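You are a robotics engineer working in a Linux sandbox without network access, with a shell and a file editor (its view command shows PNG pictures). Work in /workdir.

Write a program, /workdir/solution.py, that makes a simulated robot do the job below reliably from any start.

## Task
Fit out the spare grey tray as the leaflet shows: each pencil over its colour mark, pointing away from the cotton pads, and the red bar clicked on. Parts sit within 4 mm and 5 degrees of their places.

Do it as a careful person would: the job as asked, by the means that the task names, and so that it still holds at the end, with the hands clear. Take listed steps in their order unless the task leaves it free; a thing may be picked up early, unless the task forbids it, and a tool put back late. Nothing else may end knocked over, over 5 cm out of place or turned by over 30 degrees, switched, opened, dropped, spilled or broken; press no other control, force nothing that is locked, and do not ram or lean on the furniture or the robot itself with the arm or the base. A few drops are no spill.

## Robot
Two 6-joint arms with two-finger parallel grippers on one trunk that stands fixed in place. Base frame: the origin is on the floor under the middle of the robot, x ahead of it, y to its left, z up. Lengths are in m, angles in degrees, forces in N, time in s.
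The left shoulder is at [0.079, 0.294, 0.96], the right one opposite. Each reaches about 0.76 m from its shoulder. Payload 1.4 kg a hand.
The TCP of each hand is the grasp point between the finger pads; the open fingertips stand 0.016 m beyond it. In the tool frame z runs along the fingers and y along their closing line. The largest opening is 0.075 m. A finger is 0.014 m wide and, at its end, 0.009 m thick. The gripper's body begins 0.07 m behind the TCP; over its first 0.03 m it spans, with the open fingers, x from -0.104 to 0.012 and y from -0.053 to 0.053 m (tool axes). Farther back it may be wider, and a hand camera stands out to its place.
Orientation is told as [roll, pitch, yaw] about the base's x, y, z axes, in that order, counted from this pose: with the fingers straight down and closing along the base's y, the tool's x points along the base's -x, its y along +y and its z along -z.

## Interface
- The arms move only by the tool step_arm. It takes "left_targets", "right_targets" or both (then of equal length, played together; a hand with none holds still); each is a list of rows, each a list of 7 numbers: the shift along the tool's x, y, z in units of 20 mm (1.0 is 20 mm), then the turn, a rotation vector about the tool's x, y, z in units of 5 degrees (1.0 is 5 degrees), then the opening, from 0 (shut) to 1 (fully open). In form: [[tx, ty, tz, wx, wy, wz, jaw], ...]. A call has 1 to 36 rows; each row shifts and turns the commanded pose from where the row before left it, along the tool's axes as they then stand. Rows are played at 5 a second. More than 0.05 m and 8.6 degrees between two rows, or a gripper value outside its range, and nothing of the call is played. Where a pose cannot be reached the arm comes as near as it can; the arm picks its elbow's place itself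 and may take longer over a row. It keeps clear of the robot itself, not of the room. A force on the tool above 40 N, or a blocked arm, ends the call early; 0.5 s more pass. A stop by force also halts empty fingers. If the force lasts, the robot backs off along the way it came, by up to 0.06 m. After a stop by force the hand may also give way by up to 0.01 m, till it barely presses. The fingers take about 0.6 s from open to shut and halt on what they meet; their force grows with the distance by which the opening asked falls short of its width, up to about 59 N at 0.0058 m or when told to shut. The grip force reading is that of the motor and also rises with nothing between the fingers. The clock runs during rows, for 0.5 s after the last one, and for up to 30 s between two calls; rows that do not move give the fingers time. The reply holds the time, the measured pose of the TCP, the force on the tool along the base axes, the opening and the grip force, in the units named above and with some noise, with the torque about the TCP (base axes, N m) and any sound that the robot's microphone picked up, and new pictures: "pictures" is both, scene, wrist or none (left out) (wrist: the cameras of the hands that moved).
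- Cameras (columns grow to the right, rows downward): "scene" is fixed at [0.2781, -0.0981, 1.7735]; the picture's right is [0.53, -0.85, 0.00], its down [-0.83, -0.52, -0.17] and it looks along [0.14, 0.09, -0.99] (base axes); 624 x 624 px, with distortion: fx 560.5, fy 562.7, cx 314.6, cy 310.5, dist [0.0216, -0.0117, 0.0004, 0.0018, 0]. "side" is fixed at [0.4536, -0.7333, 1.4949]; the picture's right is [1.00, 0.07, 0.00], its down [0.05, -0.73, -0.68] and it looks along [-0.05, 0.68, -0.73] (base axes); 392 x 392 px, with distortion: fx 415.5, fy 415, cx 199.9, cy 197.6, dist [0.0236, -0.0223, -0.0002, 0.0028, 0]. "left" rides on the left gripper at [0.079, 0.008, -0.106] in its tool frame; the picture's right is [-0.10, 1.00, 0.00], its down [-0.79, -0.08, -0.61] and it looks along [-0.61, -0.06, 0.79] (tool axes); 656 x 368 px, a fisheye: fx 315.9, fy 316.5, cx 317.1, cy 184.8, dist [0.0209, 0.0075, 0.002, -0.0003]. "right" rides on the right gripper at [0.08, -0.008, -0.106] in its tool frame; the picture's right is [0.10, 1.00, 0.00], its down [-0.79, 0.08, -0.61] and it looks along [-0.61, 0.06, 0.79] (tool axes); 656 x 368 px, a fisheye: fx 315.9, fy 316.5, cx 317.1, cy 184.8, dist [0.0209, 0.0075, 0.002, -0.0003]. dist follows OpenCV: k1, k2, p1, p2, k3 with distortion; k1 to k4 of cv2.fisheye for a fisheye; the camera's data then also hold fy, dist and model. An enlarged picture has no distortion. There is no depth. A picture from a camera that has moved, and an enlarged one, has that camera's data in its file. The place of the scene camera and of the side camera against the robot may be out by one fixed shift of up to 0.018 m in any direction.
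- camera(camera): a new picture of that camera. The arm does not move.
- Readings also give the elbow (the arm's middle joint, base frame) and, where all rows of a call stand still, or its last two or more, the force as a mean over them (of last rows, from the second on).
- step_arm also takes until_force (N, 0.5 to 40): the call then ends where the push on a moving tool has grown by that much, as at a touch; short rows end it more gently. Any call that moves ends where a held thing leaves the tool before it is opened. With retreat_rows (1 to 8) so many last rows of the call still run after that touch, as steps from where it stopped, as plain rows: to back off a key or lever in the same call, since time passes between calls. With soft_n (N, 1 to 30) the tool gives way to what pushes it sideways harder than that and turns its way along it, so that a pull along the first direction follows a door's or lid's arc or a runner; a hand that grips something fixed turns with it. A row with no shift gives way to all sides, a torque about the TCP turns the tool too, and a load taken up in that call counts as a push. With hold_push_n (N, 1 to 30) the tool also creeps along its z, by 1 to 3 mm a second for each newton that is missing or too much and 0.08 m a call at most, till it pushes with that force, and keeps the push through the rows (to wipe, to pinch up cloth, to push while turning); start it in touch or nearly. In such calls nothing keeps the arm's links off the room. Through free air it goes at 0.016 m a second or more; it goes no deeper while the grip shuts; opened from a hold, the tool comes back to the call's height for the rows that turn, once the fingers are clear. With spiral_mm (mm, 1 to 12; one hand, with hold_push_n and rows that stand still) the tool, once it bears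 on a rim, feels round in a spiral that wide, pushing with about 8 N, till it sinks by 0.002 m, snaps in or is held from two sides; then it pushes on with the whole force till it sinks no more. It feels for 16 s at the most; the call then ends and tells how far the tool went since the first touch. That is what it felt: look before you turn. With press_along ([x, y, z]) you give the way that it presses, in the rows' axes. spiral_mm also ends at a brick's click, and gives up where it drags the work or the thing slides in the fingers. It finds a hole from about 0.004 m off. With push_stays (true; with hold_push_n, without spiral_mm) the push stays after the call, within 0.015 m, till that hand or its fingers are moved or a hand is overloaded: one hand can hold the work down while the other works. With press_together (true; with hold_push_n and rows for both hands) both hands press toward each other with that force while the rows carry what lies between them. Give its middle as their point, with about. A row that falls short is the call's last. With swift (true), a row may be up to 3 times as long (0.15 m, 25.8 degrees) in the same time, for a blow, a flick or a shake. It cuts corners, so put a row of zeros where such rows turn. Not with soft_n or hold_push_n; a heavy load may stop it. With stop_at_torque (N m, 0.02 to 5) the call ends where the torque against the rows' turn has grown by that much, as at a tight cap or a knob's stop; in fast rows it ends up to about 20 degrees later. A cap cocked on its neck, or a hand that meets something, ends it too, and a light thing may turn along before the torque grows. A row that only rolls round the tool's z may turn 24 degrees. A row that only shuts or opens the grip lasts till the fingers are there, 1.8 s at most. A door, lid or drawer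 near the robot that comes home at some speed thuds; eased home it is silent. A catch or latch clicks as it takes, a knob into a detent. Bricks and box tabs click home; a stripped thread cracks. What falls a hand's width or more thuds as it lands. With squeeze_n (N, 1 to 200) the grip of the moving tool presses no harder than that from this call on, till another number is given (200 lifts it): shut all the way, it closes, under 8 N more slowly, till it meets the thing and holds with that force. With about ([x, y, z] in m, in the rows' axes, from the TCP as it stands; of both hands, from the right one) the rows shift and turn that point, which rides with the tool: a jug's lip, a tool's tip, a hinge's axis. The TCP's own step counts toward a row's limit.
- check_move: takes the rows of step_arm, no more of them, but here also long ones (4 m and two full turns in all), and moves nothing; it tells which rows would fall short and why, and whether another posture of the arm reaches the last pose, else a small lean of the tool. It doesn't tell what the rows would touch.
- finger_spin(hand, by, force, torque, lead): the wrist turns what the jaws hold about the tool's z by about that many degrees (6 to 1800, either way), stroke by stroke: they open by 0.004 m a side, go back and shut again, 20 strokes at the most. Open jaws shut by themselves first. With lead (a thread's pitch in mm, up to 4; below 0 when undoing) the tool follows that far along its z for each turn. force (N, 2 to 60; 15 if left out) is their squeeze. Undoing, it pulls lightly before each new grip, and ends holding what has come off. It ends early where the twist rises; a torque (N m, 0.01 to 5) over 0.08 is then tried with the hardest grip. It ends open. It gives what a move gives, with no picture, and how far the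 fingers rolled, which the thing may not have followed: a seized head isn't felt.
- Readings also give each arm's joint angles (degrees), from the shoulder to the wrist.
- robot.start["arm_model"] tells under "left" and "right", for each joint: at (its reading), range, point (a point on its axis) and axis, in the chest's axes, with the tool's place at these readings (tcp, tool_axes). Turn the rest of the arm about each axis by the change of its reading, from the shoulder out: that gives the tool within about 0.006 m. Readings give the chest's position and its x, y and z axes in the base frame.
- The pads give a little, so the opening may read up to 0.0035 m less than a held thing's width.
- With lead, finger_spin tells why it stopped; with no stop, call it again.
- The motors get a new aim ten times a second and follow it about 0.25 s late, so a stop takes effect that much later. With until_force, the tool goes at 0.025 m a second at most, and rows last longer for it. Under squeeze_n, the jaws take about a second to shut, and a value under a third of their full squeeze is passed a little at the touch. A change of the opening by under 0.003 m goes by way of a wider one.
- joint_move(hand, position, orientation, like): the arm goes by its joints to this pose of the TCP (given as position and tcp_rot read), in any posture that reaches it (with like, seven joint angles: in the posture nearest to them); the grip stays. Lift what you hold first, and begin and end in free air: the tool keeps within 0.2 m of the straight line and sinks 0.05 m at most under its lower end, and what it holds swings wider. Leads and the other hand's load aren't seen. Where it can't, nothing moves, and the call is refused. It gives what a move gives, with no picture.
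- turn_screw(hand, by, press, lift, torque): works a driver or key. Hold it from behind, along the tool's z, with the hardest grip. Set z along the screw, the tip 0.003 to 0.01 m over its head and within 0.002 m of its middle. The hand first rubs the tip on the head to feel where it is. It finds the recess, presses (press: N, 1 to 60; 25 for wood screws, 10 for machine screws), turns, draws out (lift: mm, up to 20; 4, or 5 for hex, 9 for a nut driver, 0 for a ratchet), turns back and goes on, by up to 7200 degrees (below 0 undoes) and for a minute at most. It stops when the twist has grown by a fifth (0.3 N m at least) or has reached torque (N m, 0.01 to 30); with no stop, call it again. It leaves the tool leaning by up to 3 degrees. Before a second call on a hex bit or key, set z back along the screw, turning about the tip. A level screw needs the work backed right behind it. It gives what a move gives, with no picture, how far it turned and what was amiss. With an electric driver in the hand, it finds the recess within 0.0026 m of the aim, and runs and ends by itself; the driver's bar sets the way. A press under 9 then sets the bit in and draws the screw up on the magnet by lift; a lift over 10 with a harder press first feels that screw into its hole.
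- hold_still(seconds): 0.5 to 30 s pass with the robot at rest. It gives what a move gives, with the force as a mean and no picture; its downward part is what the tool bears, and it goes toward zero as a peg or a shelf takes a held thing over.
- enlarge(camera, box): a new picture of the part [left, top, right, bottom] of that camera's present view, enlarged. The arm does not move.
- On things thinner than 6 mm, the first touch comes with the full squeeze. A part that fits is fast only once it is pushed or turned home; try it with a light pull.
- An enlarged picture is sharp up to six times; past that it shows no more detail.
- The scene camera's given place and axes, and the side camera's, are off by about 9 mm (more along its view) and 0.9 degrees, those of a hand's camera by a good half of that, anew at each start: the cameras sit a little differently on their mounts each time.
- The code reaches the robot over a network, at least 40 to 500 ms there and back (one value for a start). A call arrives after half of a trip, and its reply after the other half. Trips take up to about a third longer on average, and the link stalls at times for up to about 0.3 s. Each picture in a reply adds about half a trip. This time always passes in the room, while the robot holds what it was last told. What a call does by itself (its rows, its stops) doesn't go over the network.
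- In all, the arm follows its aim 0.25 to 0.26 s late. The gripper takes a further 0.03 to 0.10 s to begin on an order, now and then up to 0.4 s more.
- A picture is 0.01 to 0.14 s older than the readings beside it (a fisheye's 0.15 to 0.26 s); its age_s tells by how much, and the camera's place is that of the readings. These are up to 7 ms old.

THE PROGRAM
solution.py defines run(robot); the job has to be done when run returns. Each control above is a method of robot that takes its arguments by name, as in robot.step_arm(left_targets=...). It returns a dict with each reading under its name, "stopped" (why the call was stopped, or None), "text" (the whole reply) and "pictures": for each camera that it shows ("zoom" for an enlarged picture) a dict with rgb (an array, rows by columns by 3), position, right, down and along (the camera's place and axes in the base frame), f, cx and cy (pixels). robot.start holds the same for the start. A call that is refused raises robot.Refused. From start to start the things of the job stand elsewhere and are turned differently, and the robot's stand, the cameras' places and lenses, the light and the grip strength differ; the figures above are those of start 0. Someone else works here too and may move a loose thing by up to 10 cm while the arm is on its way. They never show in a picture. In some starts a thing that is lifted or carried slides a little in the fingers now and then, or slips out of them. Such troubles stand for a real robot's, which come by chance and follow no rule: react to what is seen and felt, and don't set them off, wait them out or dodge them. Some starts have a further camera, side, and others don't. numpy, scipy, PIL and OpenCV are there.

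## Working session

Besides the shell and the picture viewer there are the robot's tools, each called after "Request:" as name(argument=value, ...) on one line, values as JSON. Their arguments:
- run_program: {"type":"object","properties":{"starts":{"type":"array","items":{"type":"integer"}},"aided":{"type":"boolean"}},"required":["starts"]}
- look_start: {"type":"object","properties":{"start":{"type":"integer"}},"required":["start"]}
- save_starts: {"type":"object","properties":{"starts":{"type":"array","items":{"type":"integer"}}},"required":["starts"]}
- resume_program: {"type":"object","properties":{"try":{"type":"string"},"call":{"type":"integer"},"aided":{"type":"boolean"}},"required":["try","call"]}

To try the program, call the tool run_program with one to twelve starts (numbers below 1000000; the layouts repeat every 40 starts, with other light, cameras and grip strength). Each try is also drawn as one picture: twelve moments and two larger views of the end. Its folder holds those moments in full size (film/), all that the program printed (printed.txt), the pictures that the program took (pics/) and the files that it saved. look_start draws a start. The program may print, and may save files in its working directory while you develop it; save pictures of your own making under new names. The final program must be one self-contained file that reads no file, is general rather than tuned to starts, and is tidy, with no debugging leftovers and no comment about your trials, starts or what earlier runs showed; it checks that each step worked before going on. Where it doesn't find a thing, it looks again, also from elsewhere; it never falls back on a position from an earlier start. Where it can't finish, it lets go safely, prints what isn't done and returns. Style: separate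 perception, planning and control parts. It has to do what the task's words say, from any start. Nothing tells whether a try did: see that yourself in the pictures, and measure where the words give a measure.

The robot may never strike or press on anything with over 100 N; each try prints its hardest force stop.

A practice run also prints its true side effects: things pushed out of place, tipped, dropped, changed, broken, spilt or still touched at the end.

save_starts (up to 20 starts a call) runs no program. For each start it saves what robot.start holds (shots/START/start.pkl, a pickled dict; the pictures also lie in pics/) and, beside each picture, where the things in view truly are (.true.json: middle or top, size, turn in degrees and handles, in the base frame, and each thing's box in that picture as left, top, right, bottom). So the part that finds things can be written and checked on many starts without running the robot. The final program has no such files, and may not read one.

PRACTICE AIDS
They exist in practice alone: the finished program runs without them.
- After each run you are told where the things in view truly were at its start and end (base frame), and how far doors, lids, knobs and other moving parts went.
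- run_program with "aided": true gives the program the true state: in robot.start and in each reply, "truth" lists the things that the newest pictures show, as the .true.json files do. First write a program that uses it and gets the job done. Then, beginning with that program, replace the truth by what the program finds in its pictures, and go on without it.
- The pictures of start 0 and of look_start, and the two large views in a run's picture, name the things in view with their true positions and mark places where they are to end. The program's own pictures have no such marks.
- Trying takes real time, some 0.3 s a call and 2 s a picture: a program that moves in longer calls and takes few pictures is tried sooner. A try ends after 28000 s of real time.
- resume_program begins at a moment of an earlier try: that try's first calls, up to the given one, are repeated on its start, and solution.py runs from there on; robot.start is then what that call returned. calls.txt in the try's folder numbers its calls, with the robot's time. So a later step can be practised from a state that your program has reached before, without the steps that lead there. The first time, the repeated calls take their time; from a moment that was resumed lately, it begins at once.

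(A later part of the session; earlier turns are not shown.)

```bash
cd /workdir && wc -l src/*.py && cat src/60_job.py
```

```text
    22 src/00_head.py
   176 src/10_geometry.py
   165 src/20_model.py
   133 src/21_parts.py
    70 src/30_view.py
   164 src/31_fit.py
    76 src/32_locate.py
   297 src/33_find.py
   152 src/34_lookout.py
   242 src/40_kinematics.py
   484 src/45_plan.py
   263 src/50_arm.py
   447 src/60_job.py
  2691 total
# ======================================================================
# Control: the job
# ======================================================================


class GiveUp(Exception):
    """The job cannot be finished."""


class Scout:
    """Moves the cameras to where they show what has to be known."""

    SWEEP = ((170, -220, 0), (200, 0, 0), (170, 220, 0), (0, 220, 0), (0, 0, 0), (0, -240, 0))

    def __init__(self, lookout, crew, world):
        self.lookout, self.crew, self.world = lookout, crew, world

    def look(self, arm, without=None):
        """A look from where a hand is, and is to go on from."""
        view = self.lookout.look(arm, self.crew.beside(arm), without)
        if view.at_odds:
            self.take_bearings(arm)
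            raise Setback("the board does not show where it should")
        return view

    def take_bearings(self, arm):
        """Looks at the board from higher up. Tells whether it shows where it was believed to be."""
        arm.model.loosen()
        for swing in (40, -40, 0) if len(self.crew.at_work()) == 1 else ():
            self.aim(arm, (40, 0, 0), [swing], 190)
            believed = arm.pose
            if self.lookout.look(arm, [], None).fixed:
                return gap(believed, arm.pose)[0] < 5
        return False

    def aim(self, arm, spot, swings, distance, slant=10):
        """Points a hand at a spot, turned by one of `swings` from the arm's line of reach, as far as it can."""
        reach = heading(np.asarray(spot) - carry(arm.model.base, arm.kinematics.points[0]))
        target = vantage(arm.model, spot, [reach + swing for swing in swings], distance, slant)
        if target is not None:
            with contextlib.suppress(OutOfReach):
                self.crew.travel(arm, target)

    def look_from(self, arm, spot, swings, distance, without=None, slant=10):
        self.aim(arm, spot, swings, distance, slant)
        view = self.lookout.look(arm, self.crew.beside(arm), without)
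        if view.at_odds and not self.take_bearings(arm):
            raise Setback("the board does not show where it should")
        return view

    def first_survey(self):
        for arm in self.crew.at_work():
            arm.anchor()
            self.crew.swing_aside(arm)
        surveys = (self.lookout.survey(camera) for camera in self.lookout.cameras)
        survey = next((survey for survey in surveys if survey), None)
        if survey is None:
            raise Setback("the board does not show")
        self.lookout.locate(survey, self.world.parts)
        for model in self.crew.models.values():
            model.begin(self.lookout.board)

    def calibrate(self, hand):
        """Finds the camera's seat on a hand, and the arm's errors, from a few looks at the tray."""
        arm = self.crew.call_up(hand)
        model, views = arm.model, []
        for y, swing, distance in ((60, 45, 160), (-60, -50, 110), (0, 0, 130), (60, 50, 100), (0, 0, 80)):
            views.append(self.look_from(arm, (10, y, 0), [swing], distance))
            if model.mount is model.lens:
                mount = fit_mount(views, model.lens, arm.opening)
                model.mount = model.mount if mount is None else mount
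        mount = fit_mount(views, model.lens, arm.opening)
        if mount is None or sum(view.fixed for view in views) < 2:
            raise Setback("its pictures do not match the board and the fingers")
        model.mount = mount

    def study(self, part):
        """Looks from two sides at a part that may lie anyhow. Tells whether it is found."""
        arm, spot = self.crew.call_up(self.side_of(part.pose[:3, 3])), part.pose[:3, 3]
        views = [self.look_from(arm, spot, [swing], 110, part, slant=20) for swing in (-45, 45)]
        found = any(self.lookout.track(view, part) for view in reversed(views))
        if found:
            self.lookout.pin_down(views, part)
        return found

    def side_of(self, spot):
        return "left" if carry(self.lookout.board, spot)[1] > 0 else "right"

    def search(self, part):
        """Looks for a part with the fixed cameras, and then with the hands' cameras all over the board."""
        self.crew.call_up()
        for camera in self.lookout.cameras:
            survey = self.lookout.survey(camera)
            if survey:
                self.lookout.locate(survey, [part])
            if part.pose is not None and self.study(part):
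                return
            self.crew.call_up()
        for spot in self.SWEEP:
            part.pose = None
            view = self.look_from(self.crew.call_up(self.side_of(spot)), spot, [0], 150)
            if self.lookout.track(view, part) and self.study(part):
                return
        part.pose = None
        raise Setback("it is nowhere to be seen")

    def inspect(self, part, view=None):
        """Takes note of how a part sits in its place. Unless a view leaves no doubt, it looks from the side."""
        arm, block = self.crew.nearest(), part.kind == "block"
        along = heading(part.goal[:3, 0]) - heading(part.goal[:3, 3] - arm.model.stand[:3, 3])
        sightings = [s for s in [view and self.lookout.in_place(view, part)] if s and s.likely]
        settled = sightings and not block and sightings[0].clear and part.sits(sightings[0].pose, 0.6)
        wanted = 2 if block else len(sightings) + (not settled)
        for swing, distance in ((90, 90), (40, 110), (150, 100)):
            if len(sightings) < wanted:
                view = self.look_from(arm, part.goal[:3, 3], [along - swing, along + swing], distance, part,
                                      slant=25 if block else 10)
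                sightings += [s for s in [self.lookout.in_place(view, part, *sightings[-1:])] if s.likely]
        part.seen_at(sightings[-1].pose if sightings else None)

    def review(self):
        """Looks over all that has been laid loose into the tray, and more closely where it seems to have moved."""
        for kind, y in (("pencil", PENCIL_Y), ("block", DIVIDER_Y + 45)):
            view = self.look_from(self.crew.nearest(), (0, y, RIM_Z), [0], 110)
            for part in self.world.parts:
                if part.fitted and part.kind == kind:
                    sighting = self.lookout.in_place(view, part)
                    if not (sighting.likely and part.sits(sighting.pose)):
                        self.inspect(part)


class Fitter:
    """Picks parts up and brings them to their places."""

    def __init__(self, scout):
        self.scout, self.lookout, self.crew, self.world = scout, scout.lookout, scout.crew, scout.world

    def planner(self, part):
        return Planner(self.world, self.crew.models, part)

    def fit(self, part):
        """Brings a part to its place. One that is nearly there, and cannot be taken again, is left."""
        for _ in range(6):
            if part.pose is None:
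                self.scout.search(part)
            if part.kind == "bar" and part.tried and self.crew.latched:
                part.seen_at(part.goal)
            elif part.kind != "bar" and part.sits(part.pose, 3):
                self.scout.inspect(part)
            if part.fitted:
                return
            plan = self.planner(part).plan()
            if part.sits(part.pose, 3) and (len(part.tried) > 6 or plan is None):
                part.left = True
                return
            arm, plan = self.approach(part, plan)
            part.tried.append(plan.grasp)
            if isinstance(plan, Drag):
                self.draw(arm, part, plan)
            else:
                self.take(arm, part, plan)
                self.deliver(arm)
            if part.fitted:
                return
        raise Setback("it has only been moved about")

    def approach(self, part, plan):
        """Brings a hand before a part until its own look bears the plan out. Tells the arm, and the plan by then."""
        studied = False
        for _ in range(5):
            if plan is None:
                part.pose = None
                raise Setback("no hand can take it where it lies")
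            arm = self.crew.call_up(plan.grasp.hand)
            part.tried.append(plan.grasp)
            self.crew.travel(arm, outlook(arm.model, plan.tool, part, self.world.obstacles(part)))
            view = self.scout.look(arm, part)
            part.tried.pop()
            if not self.lookout.track(view, part) and not studied:
                studied = self.scout.study(part)
                if not studied:
                    part.pose = None
                    raise Setback("it is not where it was")
            plan = self.planner(part).plan(plan.grasp)
            if plan and plan.grasp.hand == arm.hand:
                if max(gap(arm.pose, outlook(arm.model, plan.tool, part, self.world.obstacles(part)))) < 18:
                    return arm, plan
        raise Setback("it does not keep still")

    def take(self, arm, part, pick):
        part.pose, part.seated = None, False
        self.crew.forget_sounds()
        arm.set_jaw(pick.opening)
        arm.move([backed_off(pick.tool, 16)])
        self.grip(arm, part, pick.grasp, pick.tool)
        arm.creep(shift(z=8) @ arm.pose)
        arm.move([off_chest(arm.model, shift(z=HOVER - 8) @ arm.pose, arm.points(), 20)])

    def draw(self, arm, part, drag):
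        """Presses the shut fingertips on a part and draws it along."""
        lying, part.pose, part.seated = levelled(part.pose), None, False
        arm.set_jaw(0, squeeze_n=12)
        arm.move([shift(z=12) @ drag.tool])
        arm.creep(drag.tool)
        come = arm.drag(5, [*drag.shifts[2:-1:2], drag.shifts[-1]])
        arm.creep(shift(z=12) @ arm.pose)
        part.pose = self.world.resting(part, shift(*come) @ lying)
        arm.move([off_chest(arm.model, shift(z=HOVER) @ arm.pose, arm.points(), 20)])
        arm.open_wide()

    def grip(self, arm, part, grasp, tool):
        """Moves open fingers round a part, down onto the ground if it is that low, and shuts them on it.

        Fingers that catch the thin plate under the bar's handle are set a little higher.
        """
        arm.creep(tool)
        arm.settle(tool, 1.5)
        if gap(arm.pose, tool)[0] > 4:
            raise Setback("the fingers have met something")
        grounds = [solid for solid in self.world.solids(part) if solid.material in GROUNDS]
        if clearance(grounds, carry(tool, hand_points(math.ceil(grasp.width))[0])).min() < 2:
            arm.creep(shift(z=-4) @ tool)
        arm.set_jaw(0, squeeze_n=12 if part.material == "pads" else 25)
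        if part.kind == "bar" and arm.opening > grasp.width + 3:
            arm.set_jaw(arm.opening + 8)
            arm.creep(shift(z=4) @ arm.pose)
            arm.set_jaw(0)
        if not max(grasp.width - 6, 0.8) < arm.opening < grasp.width + 4:
            raise Setback("the fingers have not shut on it")
        offset = step_of(inverse(tool) @ arm.pose)
        arm.part, arm.grasp = part, grasp._replace(hold=grasp.hold @ nudge(offset * [1, 0, 1, 0, 1, 0]),
                                                   width=max(grasp.width, arm.opening))

    def check_hold(self, arm):
        """Takes note of how the hand's camera now shows the part in the hand."""
        view = self.scout.look(arm)
        hold = self.lookout.in_hand(view, arm) if arm.opening > 0.8 else None
        if hold is None:
            raise Setback("it does not show in the hand")
        arm.grasp = arm.grasp._replace(hold=hold)

    def deliver(self, arm):
        """Brings a held part to its place, or to a free spot from which it can be taken better."""
        part = arm.part
        way = self.planner(part).onward(arm.grasp)
        for _ in range(5):
            if way is None:
                raise Setback("it cannot be brought to its place as it is held")
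            if isinstance(way, Handover):
                arm = self.hand_over(arm, way)
            else:
                self.crew.travel(arm, shift(z=HOVER) @ way.place @ arm.grasp.hold)
                self.check_hold(arm)
            way = self.planner(part).onward(arm.grasp, way)
            if isinstance(way, Put) and max(gap(arm.part_pose, shift(z=HOVER) @ way.place)) < 14:
                break
        else:
            raise Setback("it does not keep still in the hand")
        settings = {"wall": self.slot_in, "pencil": self.lay, "block": self.nest, "bar": self.click_on}
        (settings[part.kind] if way.final else self.lower)(arm, way.place)
        self.let_go(arm, way)
        if way.final and part.kind == "bar":
            if not arm.latched:
                raise Setback("it has come off again")
            part.seen_at(part.goal)
        elif way.final:
            self.scout.inspect(part, None if part.kind == "wall" else self.scout.look(arm, part))
            if not part.fitted:
                raise Setback("it does not sit in its place")

    def hand_over(self, giver, meeting):
        """Passes a part to the other hand, and tells which arm that is."""
        part, grasp = giver.part, meeting.grasp
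        taker = self.crew.arms[grasp.hand]
        self.crew.travel(giver, meeting.place @ giver.grasp.hold)
        self.check_hold(giver)
        taker.set_jaw(grasp.width + 24)
        where = giver.part_pose
        self.crew.travel(taker, where @ grasp.hold @ shift(z=-75))
        for back in (65, 35):
            taker.move([where @ grasp.hold @ shift(z=-back)])
            where = self.lookout.offered(self.scout.look(taker), giver, where)
            if where is None:
                raise Setback("the other hand does not see it")
        taker.move([where @ grasp.hold @ shift(z=-16)])
        self.grip(taker, part, grasp, where @ grasp.hold)
        giver.set_jaw(giver.grasp.width + 12)
        giver.part = None
        giver.move([giver.pose @ shift(z=-55)], 6)
        giver.open_wide()
        self.crew.park(giver)
        return taker

    @staticmethod
    def lower(arm, place):
        tool = place @ arm.grasp.hold
        arm.move([shift(z=12) @ tool])
        arm.settle(shift(z=12) @ tool, 1.8)
        if arm.creep(tool) < 5:
            arm.settle(tool, 1.5)

    def lay(self, arm, place):
        """Brings a pencil over its notches, and corrects its place along them by a last look."""
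        self.lower(arm, place)
        self.check_hold(arm)
        arm.settle(place @ arm.grasp.hold, (1.8, 0.9, 2.0))

    def nest(self, arm, place):
        """Lowers a block between the ribs of its pocket, a little aside each time that it catches on one."""
        axes = np.abs(arm.part.goal[:3, :3])
        for aside in (0, 0, 1.5, -1.5):
            aim = place @ shift(y=aside)
            arm.move([shift(z=10) @ aim @ arm.grasp.hold], 6)
            self.check_hold(arm)
            arm.settle(shift(z=10) @ aim @ arm.grasp.hold, axes @ (1.5, 0.9, 2.0))
            if arm.creep(shift(z=-1.5) @ aim @ arm.grasp.hold) < 3.6:
                arm.settle(shift(z=0.5) @ aim @ arm.grasp.hold, axes @ (1.3, 4.0, 3.5))
                return
        raise Setback("it does not go down into its pocket")

    def slot_in(self, arm, place):
        """Dips one end of a wall into the tray, slides that end home, and lets the other follow."""
        part = arm.part
        depth, insets = (21.0, (1.8, 4.0, 0.0, 2.5)) if part.material == "divider" else (24.5, (6.0, 8.0, 4.0))

        def at(inset, height, tilt):
            return dipped(part, place, arm.grasp.hold, inset, height, tilt)

        for inset in insets:
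            arm.move([at(inset, RIM_Z + 6, DIP)], 8)
            self.check_hold(arm)
            arm.settle(at(inset, RIM_Z + 6, DIP), 1.3)
            if (arm.creep(at(inset, depth, DIP)) < 4.5
                    and arm.creep(at(-3, depth, DIP), at(-3, depth - 1, 0), at(-1, 15, 0)) < 4.5
                    and arm.creep(at(0, FLOOR_Z - 1.5, 0)) < 5.5):
                return
            self.lift(arm, RIM_Z + 8)
        raise Setback("it does not go down its slots")

    def click_on(self, arm, place):
        """Sets the bar's legs over the rim and presses it down, a little aside each time that it does not snap."""
        for force, x, y in ((20, 0, 0), (27, 0, 0), (24, 2.5, 0), (24, -2.5, 0), (24, 0, 1.5), (24, 0, -1.5)):
            self.lower(arm, shift(x, y, 2) @ place)
            if arm.click(force):
                return
            self.lift(arm, RIM_Z + 12)
            self.check_hold(arm)
        raise Setback("it does not click on")

    @staticmethod
    def lift(arm, height):
        """Raises a hand until it and its load are above a height."""
        rise = height - carry(arm.pose, arm.points())[:, 2].min()
        if rise > 0:
            arm.move([shift(z=rise) @ arm.pose], 5, learn=False)

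    def let_go(self, arm, put):
        part, where = arm.part, arm.part_pose
        arm.set_jaw(put.opening)
        fast = put.final and part.kind in ("wall", "bar")
        part.pose, arm.part = part.upright(where if fast else self.world.resting(part, levelled(where))), None
        arm.creep(backed_off(arm.pose, 12))
        arm.move([off_chest(arm.model, shift(z=HOVER) @ arm.pose, arm.points(), 20)])
        arm.open_wide()

    def free_hands(self):
        """After a setback: lays down what a hand still holds, and leaves the hands open and clear."""
        for arm in sorted(self.crew.at_work(), key=lambda arm: arm.part is not None):
            if arm.part and (arm.opening < max(arm.grasp.width - 6, 0.8) or arm.part.kind == "bar" and arm.latched):
                arm.part = None
            if arm.part:
                self.crew.call_up(arm.hand)
                self.lift(arm, RIM_Z + 35)
                put = self.planner(arm.part).aside(arm.grasp)
                self.crew.travel(arm, shift(z=RIM_Z + 35) @ put.place @ arm.grasp.hold)
                self.lower(arm, put.place)
                self.let_go(arm, put)
            elif not arm.idle:
                arm.set_jaw(max(arm.jaw, arm.opening + 5), ease=not arm.latched)
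                arm.creep(backed_off(arm.pose, 12))
                self.lift(arm, RIM_Z + 15)
                arm.open_wide()


class Job:
    """The leaflet's steps in their order, each checked and begun anew where it has not worked."""

    def __init__(self, robot):
        self.troubles = (Setback, robot.Refused)
        self.world = World()
        self.crew = Crew(robot, self.world)
        self.scout = Scout(Lookout(robot, self.world), self.crew, self.world)
        self.fitter = Fitter(self.scout)

    def persist(self, name, step, attempts):
        for attempt in range(attempts):
            try:
                if attempt:
                    self.fitter.free_hands()
                return step()
            except self.troubles as trouble:
                print(f"{name}: {trouble}")
        raise GiveUp(name)

    def do(self):
        self.persist("first survey", self.scout.first_survey, 3)
        for hand in self.crew.arms:
            self.persist(f"{hand} camera", functools.partial(self.scout.calibrate, hand), 3)
        self.persist("red bar", self.close, 6)
        self.persist("review", self.scout.review, 3)

    def close(self):
        """Clicks the bar on, once all else is seen to be in its place."""
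        *contents, bar = self.world.parts
        if bar.tried and bar.pose is None:
            self.scout.search(bar)
        self.complete(contents)
        self.fitter.fit(bar)

    def complete(self, parts):
        """Fits those of some parts that are not in their places, until a review finds them all there."""
        for _ in range(3):
            for part in parts:
                if not (part.fitted or part.left):
                    self.persist(part.name, functools.partial(self.fitter.fit, part), 6)
            self.persist("review", self.scout.review, 3)
            if all(part.fitted or part.left for part in parts):
                return
        raise GiveUp("parts do not stay in their places")

    def withdraw(self):
        self.fitter.free_hands()
        self.crew.call_up()


def run(robot):
    job = Job(robot)
    try:
        job.do()
    except GiveUp as step:
        print(f"Given up at: {step}")
    try:
        job.persist("withdrawing", job.withdraw, 3)
    except GiveUp:
        print("Not done: the hands are not clear")
    missing = [part.name for part in job.world.parts if not part.fitted]
    print("Not done: " + ", ".join(missing) if missing else "The tray is fitted out.")
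```

```bash
cd /workdir && cat src/50_arm.py
```

```text
# ======================================================================
# Control: the arms
# ======================================================================


class Setback(Exception):
    """A step has not worked and has to be begun anew."""


class OutOfReach(Setback):
    """An arm has come as near to a pose as it can."""


class Arm:
    """Moves a hand through true poses in the board's frame, leading each joint by its friction.

    `part` is what the hand holds, `grasp` how it holds it, and `idle` tells that the fingers stand
    wide open and clear of things. A move that is cut short is a Setback.
    """

    LEAST_STEP = 0.12

    def __init__(self, robot, hand):
        self.robot, self.hand = robot, hand
        self.kinematics = Kinematics(robot.start, hand)
        self.command = tool_reading(robot.start, hand)
        lens = inverse(self.command) @ View(robot.start["pictures"][hand]).given
        self.model = HandModel(self.kinematics, lens, self.kinematics.solve(self.command))
        self.lag = Lag(self.kinematics)
        self.jaw, self.part, self.grasp, self.heard, self.idle = FULL_OPENING, None, None, "", True
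        self._note(robot.start)

    @property
    def pose(self):
        return self.model.tool()

    @property
    def part_pose(self):
        return self.pose @ inverse(self.grasp.hold)

    @property
    def latched(self):
        """Tells whether a clip has been heard to take, and has not been heard to come off since."""
        return max(self.heard.rfind("snap"), self.heard.rfind("click")) > self.heard.rfind("pop")

    @property
    def load(self):
        """The solids of what the hand holds, in the tool's frame."""
        return placed(self.part.solids, inverse(self.grasp.hold)) if self.part else []

    def points(self):
        """Points on the hand and its load, in the tool's frame."""
        load = [carry(inverse(self.grasp.hold), self.part.points)] if self.part else []
        return np.vstack([*hand_points(math.ceil(max(self.opening, self.jaw))), *load])

    def _note(self, reply, path=()):
        self.reply = reply
        self.opening = reply[self.hand + "_opening"] * 1000
        self.heard += str(reply.get("heard", ""))
        self.model.pass_through([*path, self.kinematics.solve(tool_reading(reply, self.hand))])

    def anchor(self):
        """Makes the commanded pose the one that the arm stands at, a little off the robot's body if need be."""
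        for _ in range(4):
            self.command = tool_reading(self.reply, self.hand)
            angles = Rotation.from_matrix((self.command @ DOWN)[:3, :3]).as_euler("xyz", degrees=True)
            try:
                self._note(self.robot.joint_move(hand=self.hand, position=(self.command[:3, 3] / 1000).tolist(),
                                                 orientation=angles.tolist()))
                if not self.reply["stopped"]:
                    return
            except self.robot.Refused:
                rows = [self._row(shift(6, 0, 3) @ self.command) for _ in range(3)]
                self._note(self.robot.step_arm(**{self.hand + "_targets": rows}))

    def _row(self, command):
        step, self.command = step_of(inverse(self.command) @ command), command
        return np.r_[step[:3] / 20, step[3:] / 5, self.jaw / FULL_OPENING].tolist()

    def _play(self, rows, path=(), **options):
        """Plays rows that lead along a path of joint readings."""
        for first in range(0, len(rows), 36):
            reply = self.robot.step_arm(**{self.hand + "_targets": rows[first:first + 36]}, **options)
            if reply["stopped"] or any("out of reach" in key for key in reply):
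                self._note(reply)
                self.anchor()
                raise Setback(reply["stopped"]) if reply["stopped"] else OutOfReach(f"the {self.hand} arm falls short")
            self._note(reply, path[first:first + 36][:-1])

    def follow(self, path, learn=True):
        """Takes the joint readings along a path, and learns from what is left how far to lead them."""
        joints, way, run, commands = self.model.joints, np.zeros(6), np.zeros(6), [self.command]
        for wanted in path:
            moving = np.abs(wanted - joints) > self.LEAST_STEP
            step = np.where(moving, wanted - joints, 0)
            run = np.where(step * way < 0, 0, run) + np.abs(step)
            joints, way = joints + step, np.where(moving, np.sign(step), way)
            aim = self.kinematics.within_limits(joints + self.lag.expected(joints, way))
            commands += between(commands[-1], self.kinematics.forward(aim), 48, 8.4)
        self._play([self._row(command) for command in commands[1:]], path)
        if learn:
            self.lag.learn(joints, way * (run > 0.5), aim - self.model.joints, np.linalg.norm(run))

    def swing(self, joints):
        """Turns all joints evenly to some readings."""
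        count = int(np.abs(joints - self.model.joints).max() / 5) + 1
        self.follow(np.linspace(self.model.joints, joints, count + 1)[1:])

    def move(self, targets, pace=10.0, learn=True):
        """Goes in straight lines through true poses, `pace` mm a row."""
        poses = [self.pose]
        for target in targets:
            poses += between(poses[-1], target, pace, min(7.0, pace / 3))
        joints, play, path = self.model.joints, self.model.play, []
        for t in poses[1:]:
            link = self.model.joints_for(t)
            play = np.clip(play - (link - joints - play), -self.model.BACKLASH, self.model.BACKLASH)
            joints = link - play
            path.append(joints)
        self.follow(path, learn)

    def creep(self, *targets):
        """A slow move that may touch things. Tells how far (mm) the hand has stayed above its aim."""
        self.move(targets, 3.5, learn=False)
        return (self.pose - targets[-1])[2, 3]

    def settle(self, target, tolerance):
        """Repeats the last bit of a move that has ended too far off along one of the board's axes."""
        for _ in range(3):
            if np.any(np.abs(self.pose - target)[:3, 3] > tolerance):
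                self.creep(target)

    def _push(self, force, commands):
        """Goes through some commands while pushing straight down with a force (N). An `anchor` has to follow."""
        down = (-self.command[2, :3]).tolist()
        self._play([self._row(command) for command in commands], hold_push_n=force, press_along=down)

    def click(self, force):
        """Presses the held part down with a force (N), and tells whether it has latched.

        If so, the fingers open while they still bear on it, so that they do not pull it off again.
        """
        self._push(force, [self.command] * 10)
        latched = self.latched
        if latched:
            self._push(5, [self.command] * 5)
            self.set_jaw(self.grasp.width + 7, ease=False)
        self.anchor()
        return latched

    def drag(self, force, shifts):
        """Pushes straight down with a force (N) through some level shifts, and tells how far it has come.

        The wrist gives way to the push and the friction, so the command is led on until the hand has followed.
        It ends early where the hand drops off what it pushes on.
        """
        start = self.pose
        self._push(force, [self.command] * 10)
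        come = (self.pose - start)[:3, 3]
        for step in np.repeat(shifts, 3, axis=0):
            miss = (step - come) * (1, 1, 0)
            if miss @ unit(step) > min(8, np.linalg.norm(shifts[-1]) / 6):
                aim = shift(*miss @ self.model.base[:3, :3]) @ self.command @ pose(self.pose[:3, :3].T @ start[:3, :3])
                self._push(force, between(self.command, aim, 6, 1.5))
                if (self.pose - start)[2, 3] < come[2] - 4:
                    break
                come = (self.pose - start)[:3, 3]
        self.anchor()
        return come * (1, 1, 0)

    def _ease(self):
        """Rows after which the joints rest within their friction, pressing on nothing."""
        joints = self.model.joints
        middle = joints + self.lag.expected(joints, np.zeros(6))
        band = 0.5 * np.abs(joints + self.lag.expected(joints, np.ones(6)) - middle)
        eased = np.clip(self.kinematics.solve(self.command), middle - band, middle + band)
        return [self._row(command) for command in between(self.command, self.kinematics.forward(eased), 48, 8.4)]

    def set_jaw(self, opening, ease=True, **options):
        """Opens or shuts the fingers, by default once the joints have eased."""
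        rows = self._ease() if ease else []
        self.jaw, self.idle = float(np.clip(opening, 0, FULL_OPENING)), False
        self._play(rows + [self._row(self.command)], **options)

    def open_wide(self, *targets):
        """Opens the hand as far as the chest leaves room for, here and at some poses that it is to go to."""
        opening = next((opening for opening in (FULL_OPENING, 62, 50, 40) if all(
            chest_room(self.model, t, np.vstack(hand_points(int(opening)))) > 15 for t in (self.pose, *targets))), 30)
        if opening != self.jaw:
            self.set_jaw(opening)
        self.idle = True

    def picture(self):
        """A picture from the hand at rest, with the camera's pose as the readings give it."""
        self._play(self._ease(), pictures="wrist")
        view = View(self.reply["pictures"][self.hand])
        view.pose = self.model.camera()
        return view


class Crew:
    """Both arms: the one at work is routed over all obstacles, the other waits at the side."""

    GATE, PARK = (340, 280, 1000, 0), (60, 560, 1010, 90)

    def __init__(self, robot, world):
        self.world, self.parked = world, set()
        self.arms = {hand: Arm(robot, hand) for hand in ("left", "right")}
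        self.models = {hand: arm.model for hand, arm in self.arms.items()}

    @staticmethod
    def _joints(arm, station):
        x, y, z, yaw = station
        side = 1 if arm.hand == "left" else -1
        return arm.kinematics.solve(shift(x, side * y, z) @ turn(Z_AXIS, side * yaw) @ DOWN)

    @property
    def latched(self):
        return any(arm.latched for arm in self.arms.values())

    def forget_sounds(self):
        for arm in self.arms.values():
            arm.heard = ""

    def at_work(self):
        return [arm for arm in self.arms.values() if arm not in self.parked]

    def nearest(self):
        """The arm that is at work, or else the one whose shoulder is nearer to the tray."""
        return min(self.at_work() or self.arms.values(), key=lambda arm: np.linalg.norm(arm.model.stand[:2, 3]))

    def beside(self, arm):
        """The solids of the other hand and its load, if it is at work too."""
        return [solid for other in self.at_work() if other is not arm
                for solid in placed(sum(hand_solids(other.opening), []) + other.load, other.pose)]

    def swing_aside(self, arm):
        """Parks an arm that stands high over the table."""
        arm.swing(self._joints(arm, self.PARK))
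        self.parked.add(arm)

    def park(self, arm):
        if arm not in self.parked:
            self.travel(arm, arm.model.tool_at(self._joints(arm, self.GATE)))
            self.swing_aside(arm)

    def call_up(self, hand=None):
        """Gives the work area to one arm, or clears it."""
        for arm in self.at_work():
            if arm.hand != hand:
                self.park(arm)
        return self.arms.get(hand)

    def travel(self, arm, target):
        if arm in self.parked:
            self.parked.remove(arm)
            arm.swing(self._joints(arm, self.GATE))
        if arm.idle:
            arm.open_wide(target)
        way = route(arm.model, target, arm.points(), self.world.obstacles() + self.beside(arm))
        arm.follow([arm.model.joints_for(t) for t in way])
        if arm.idle:
            arm.open_wide()
```

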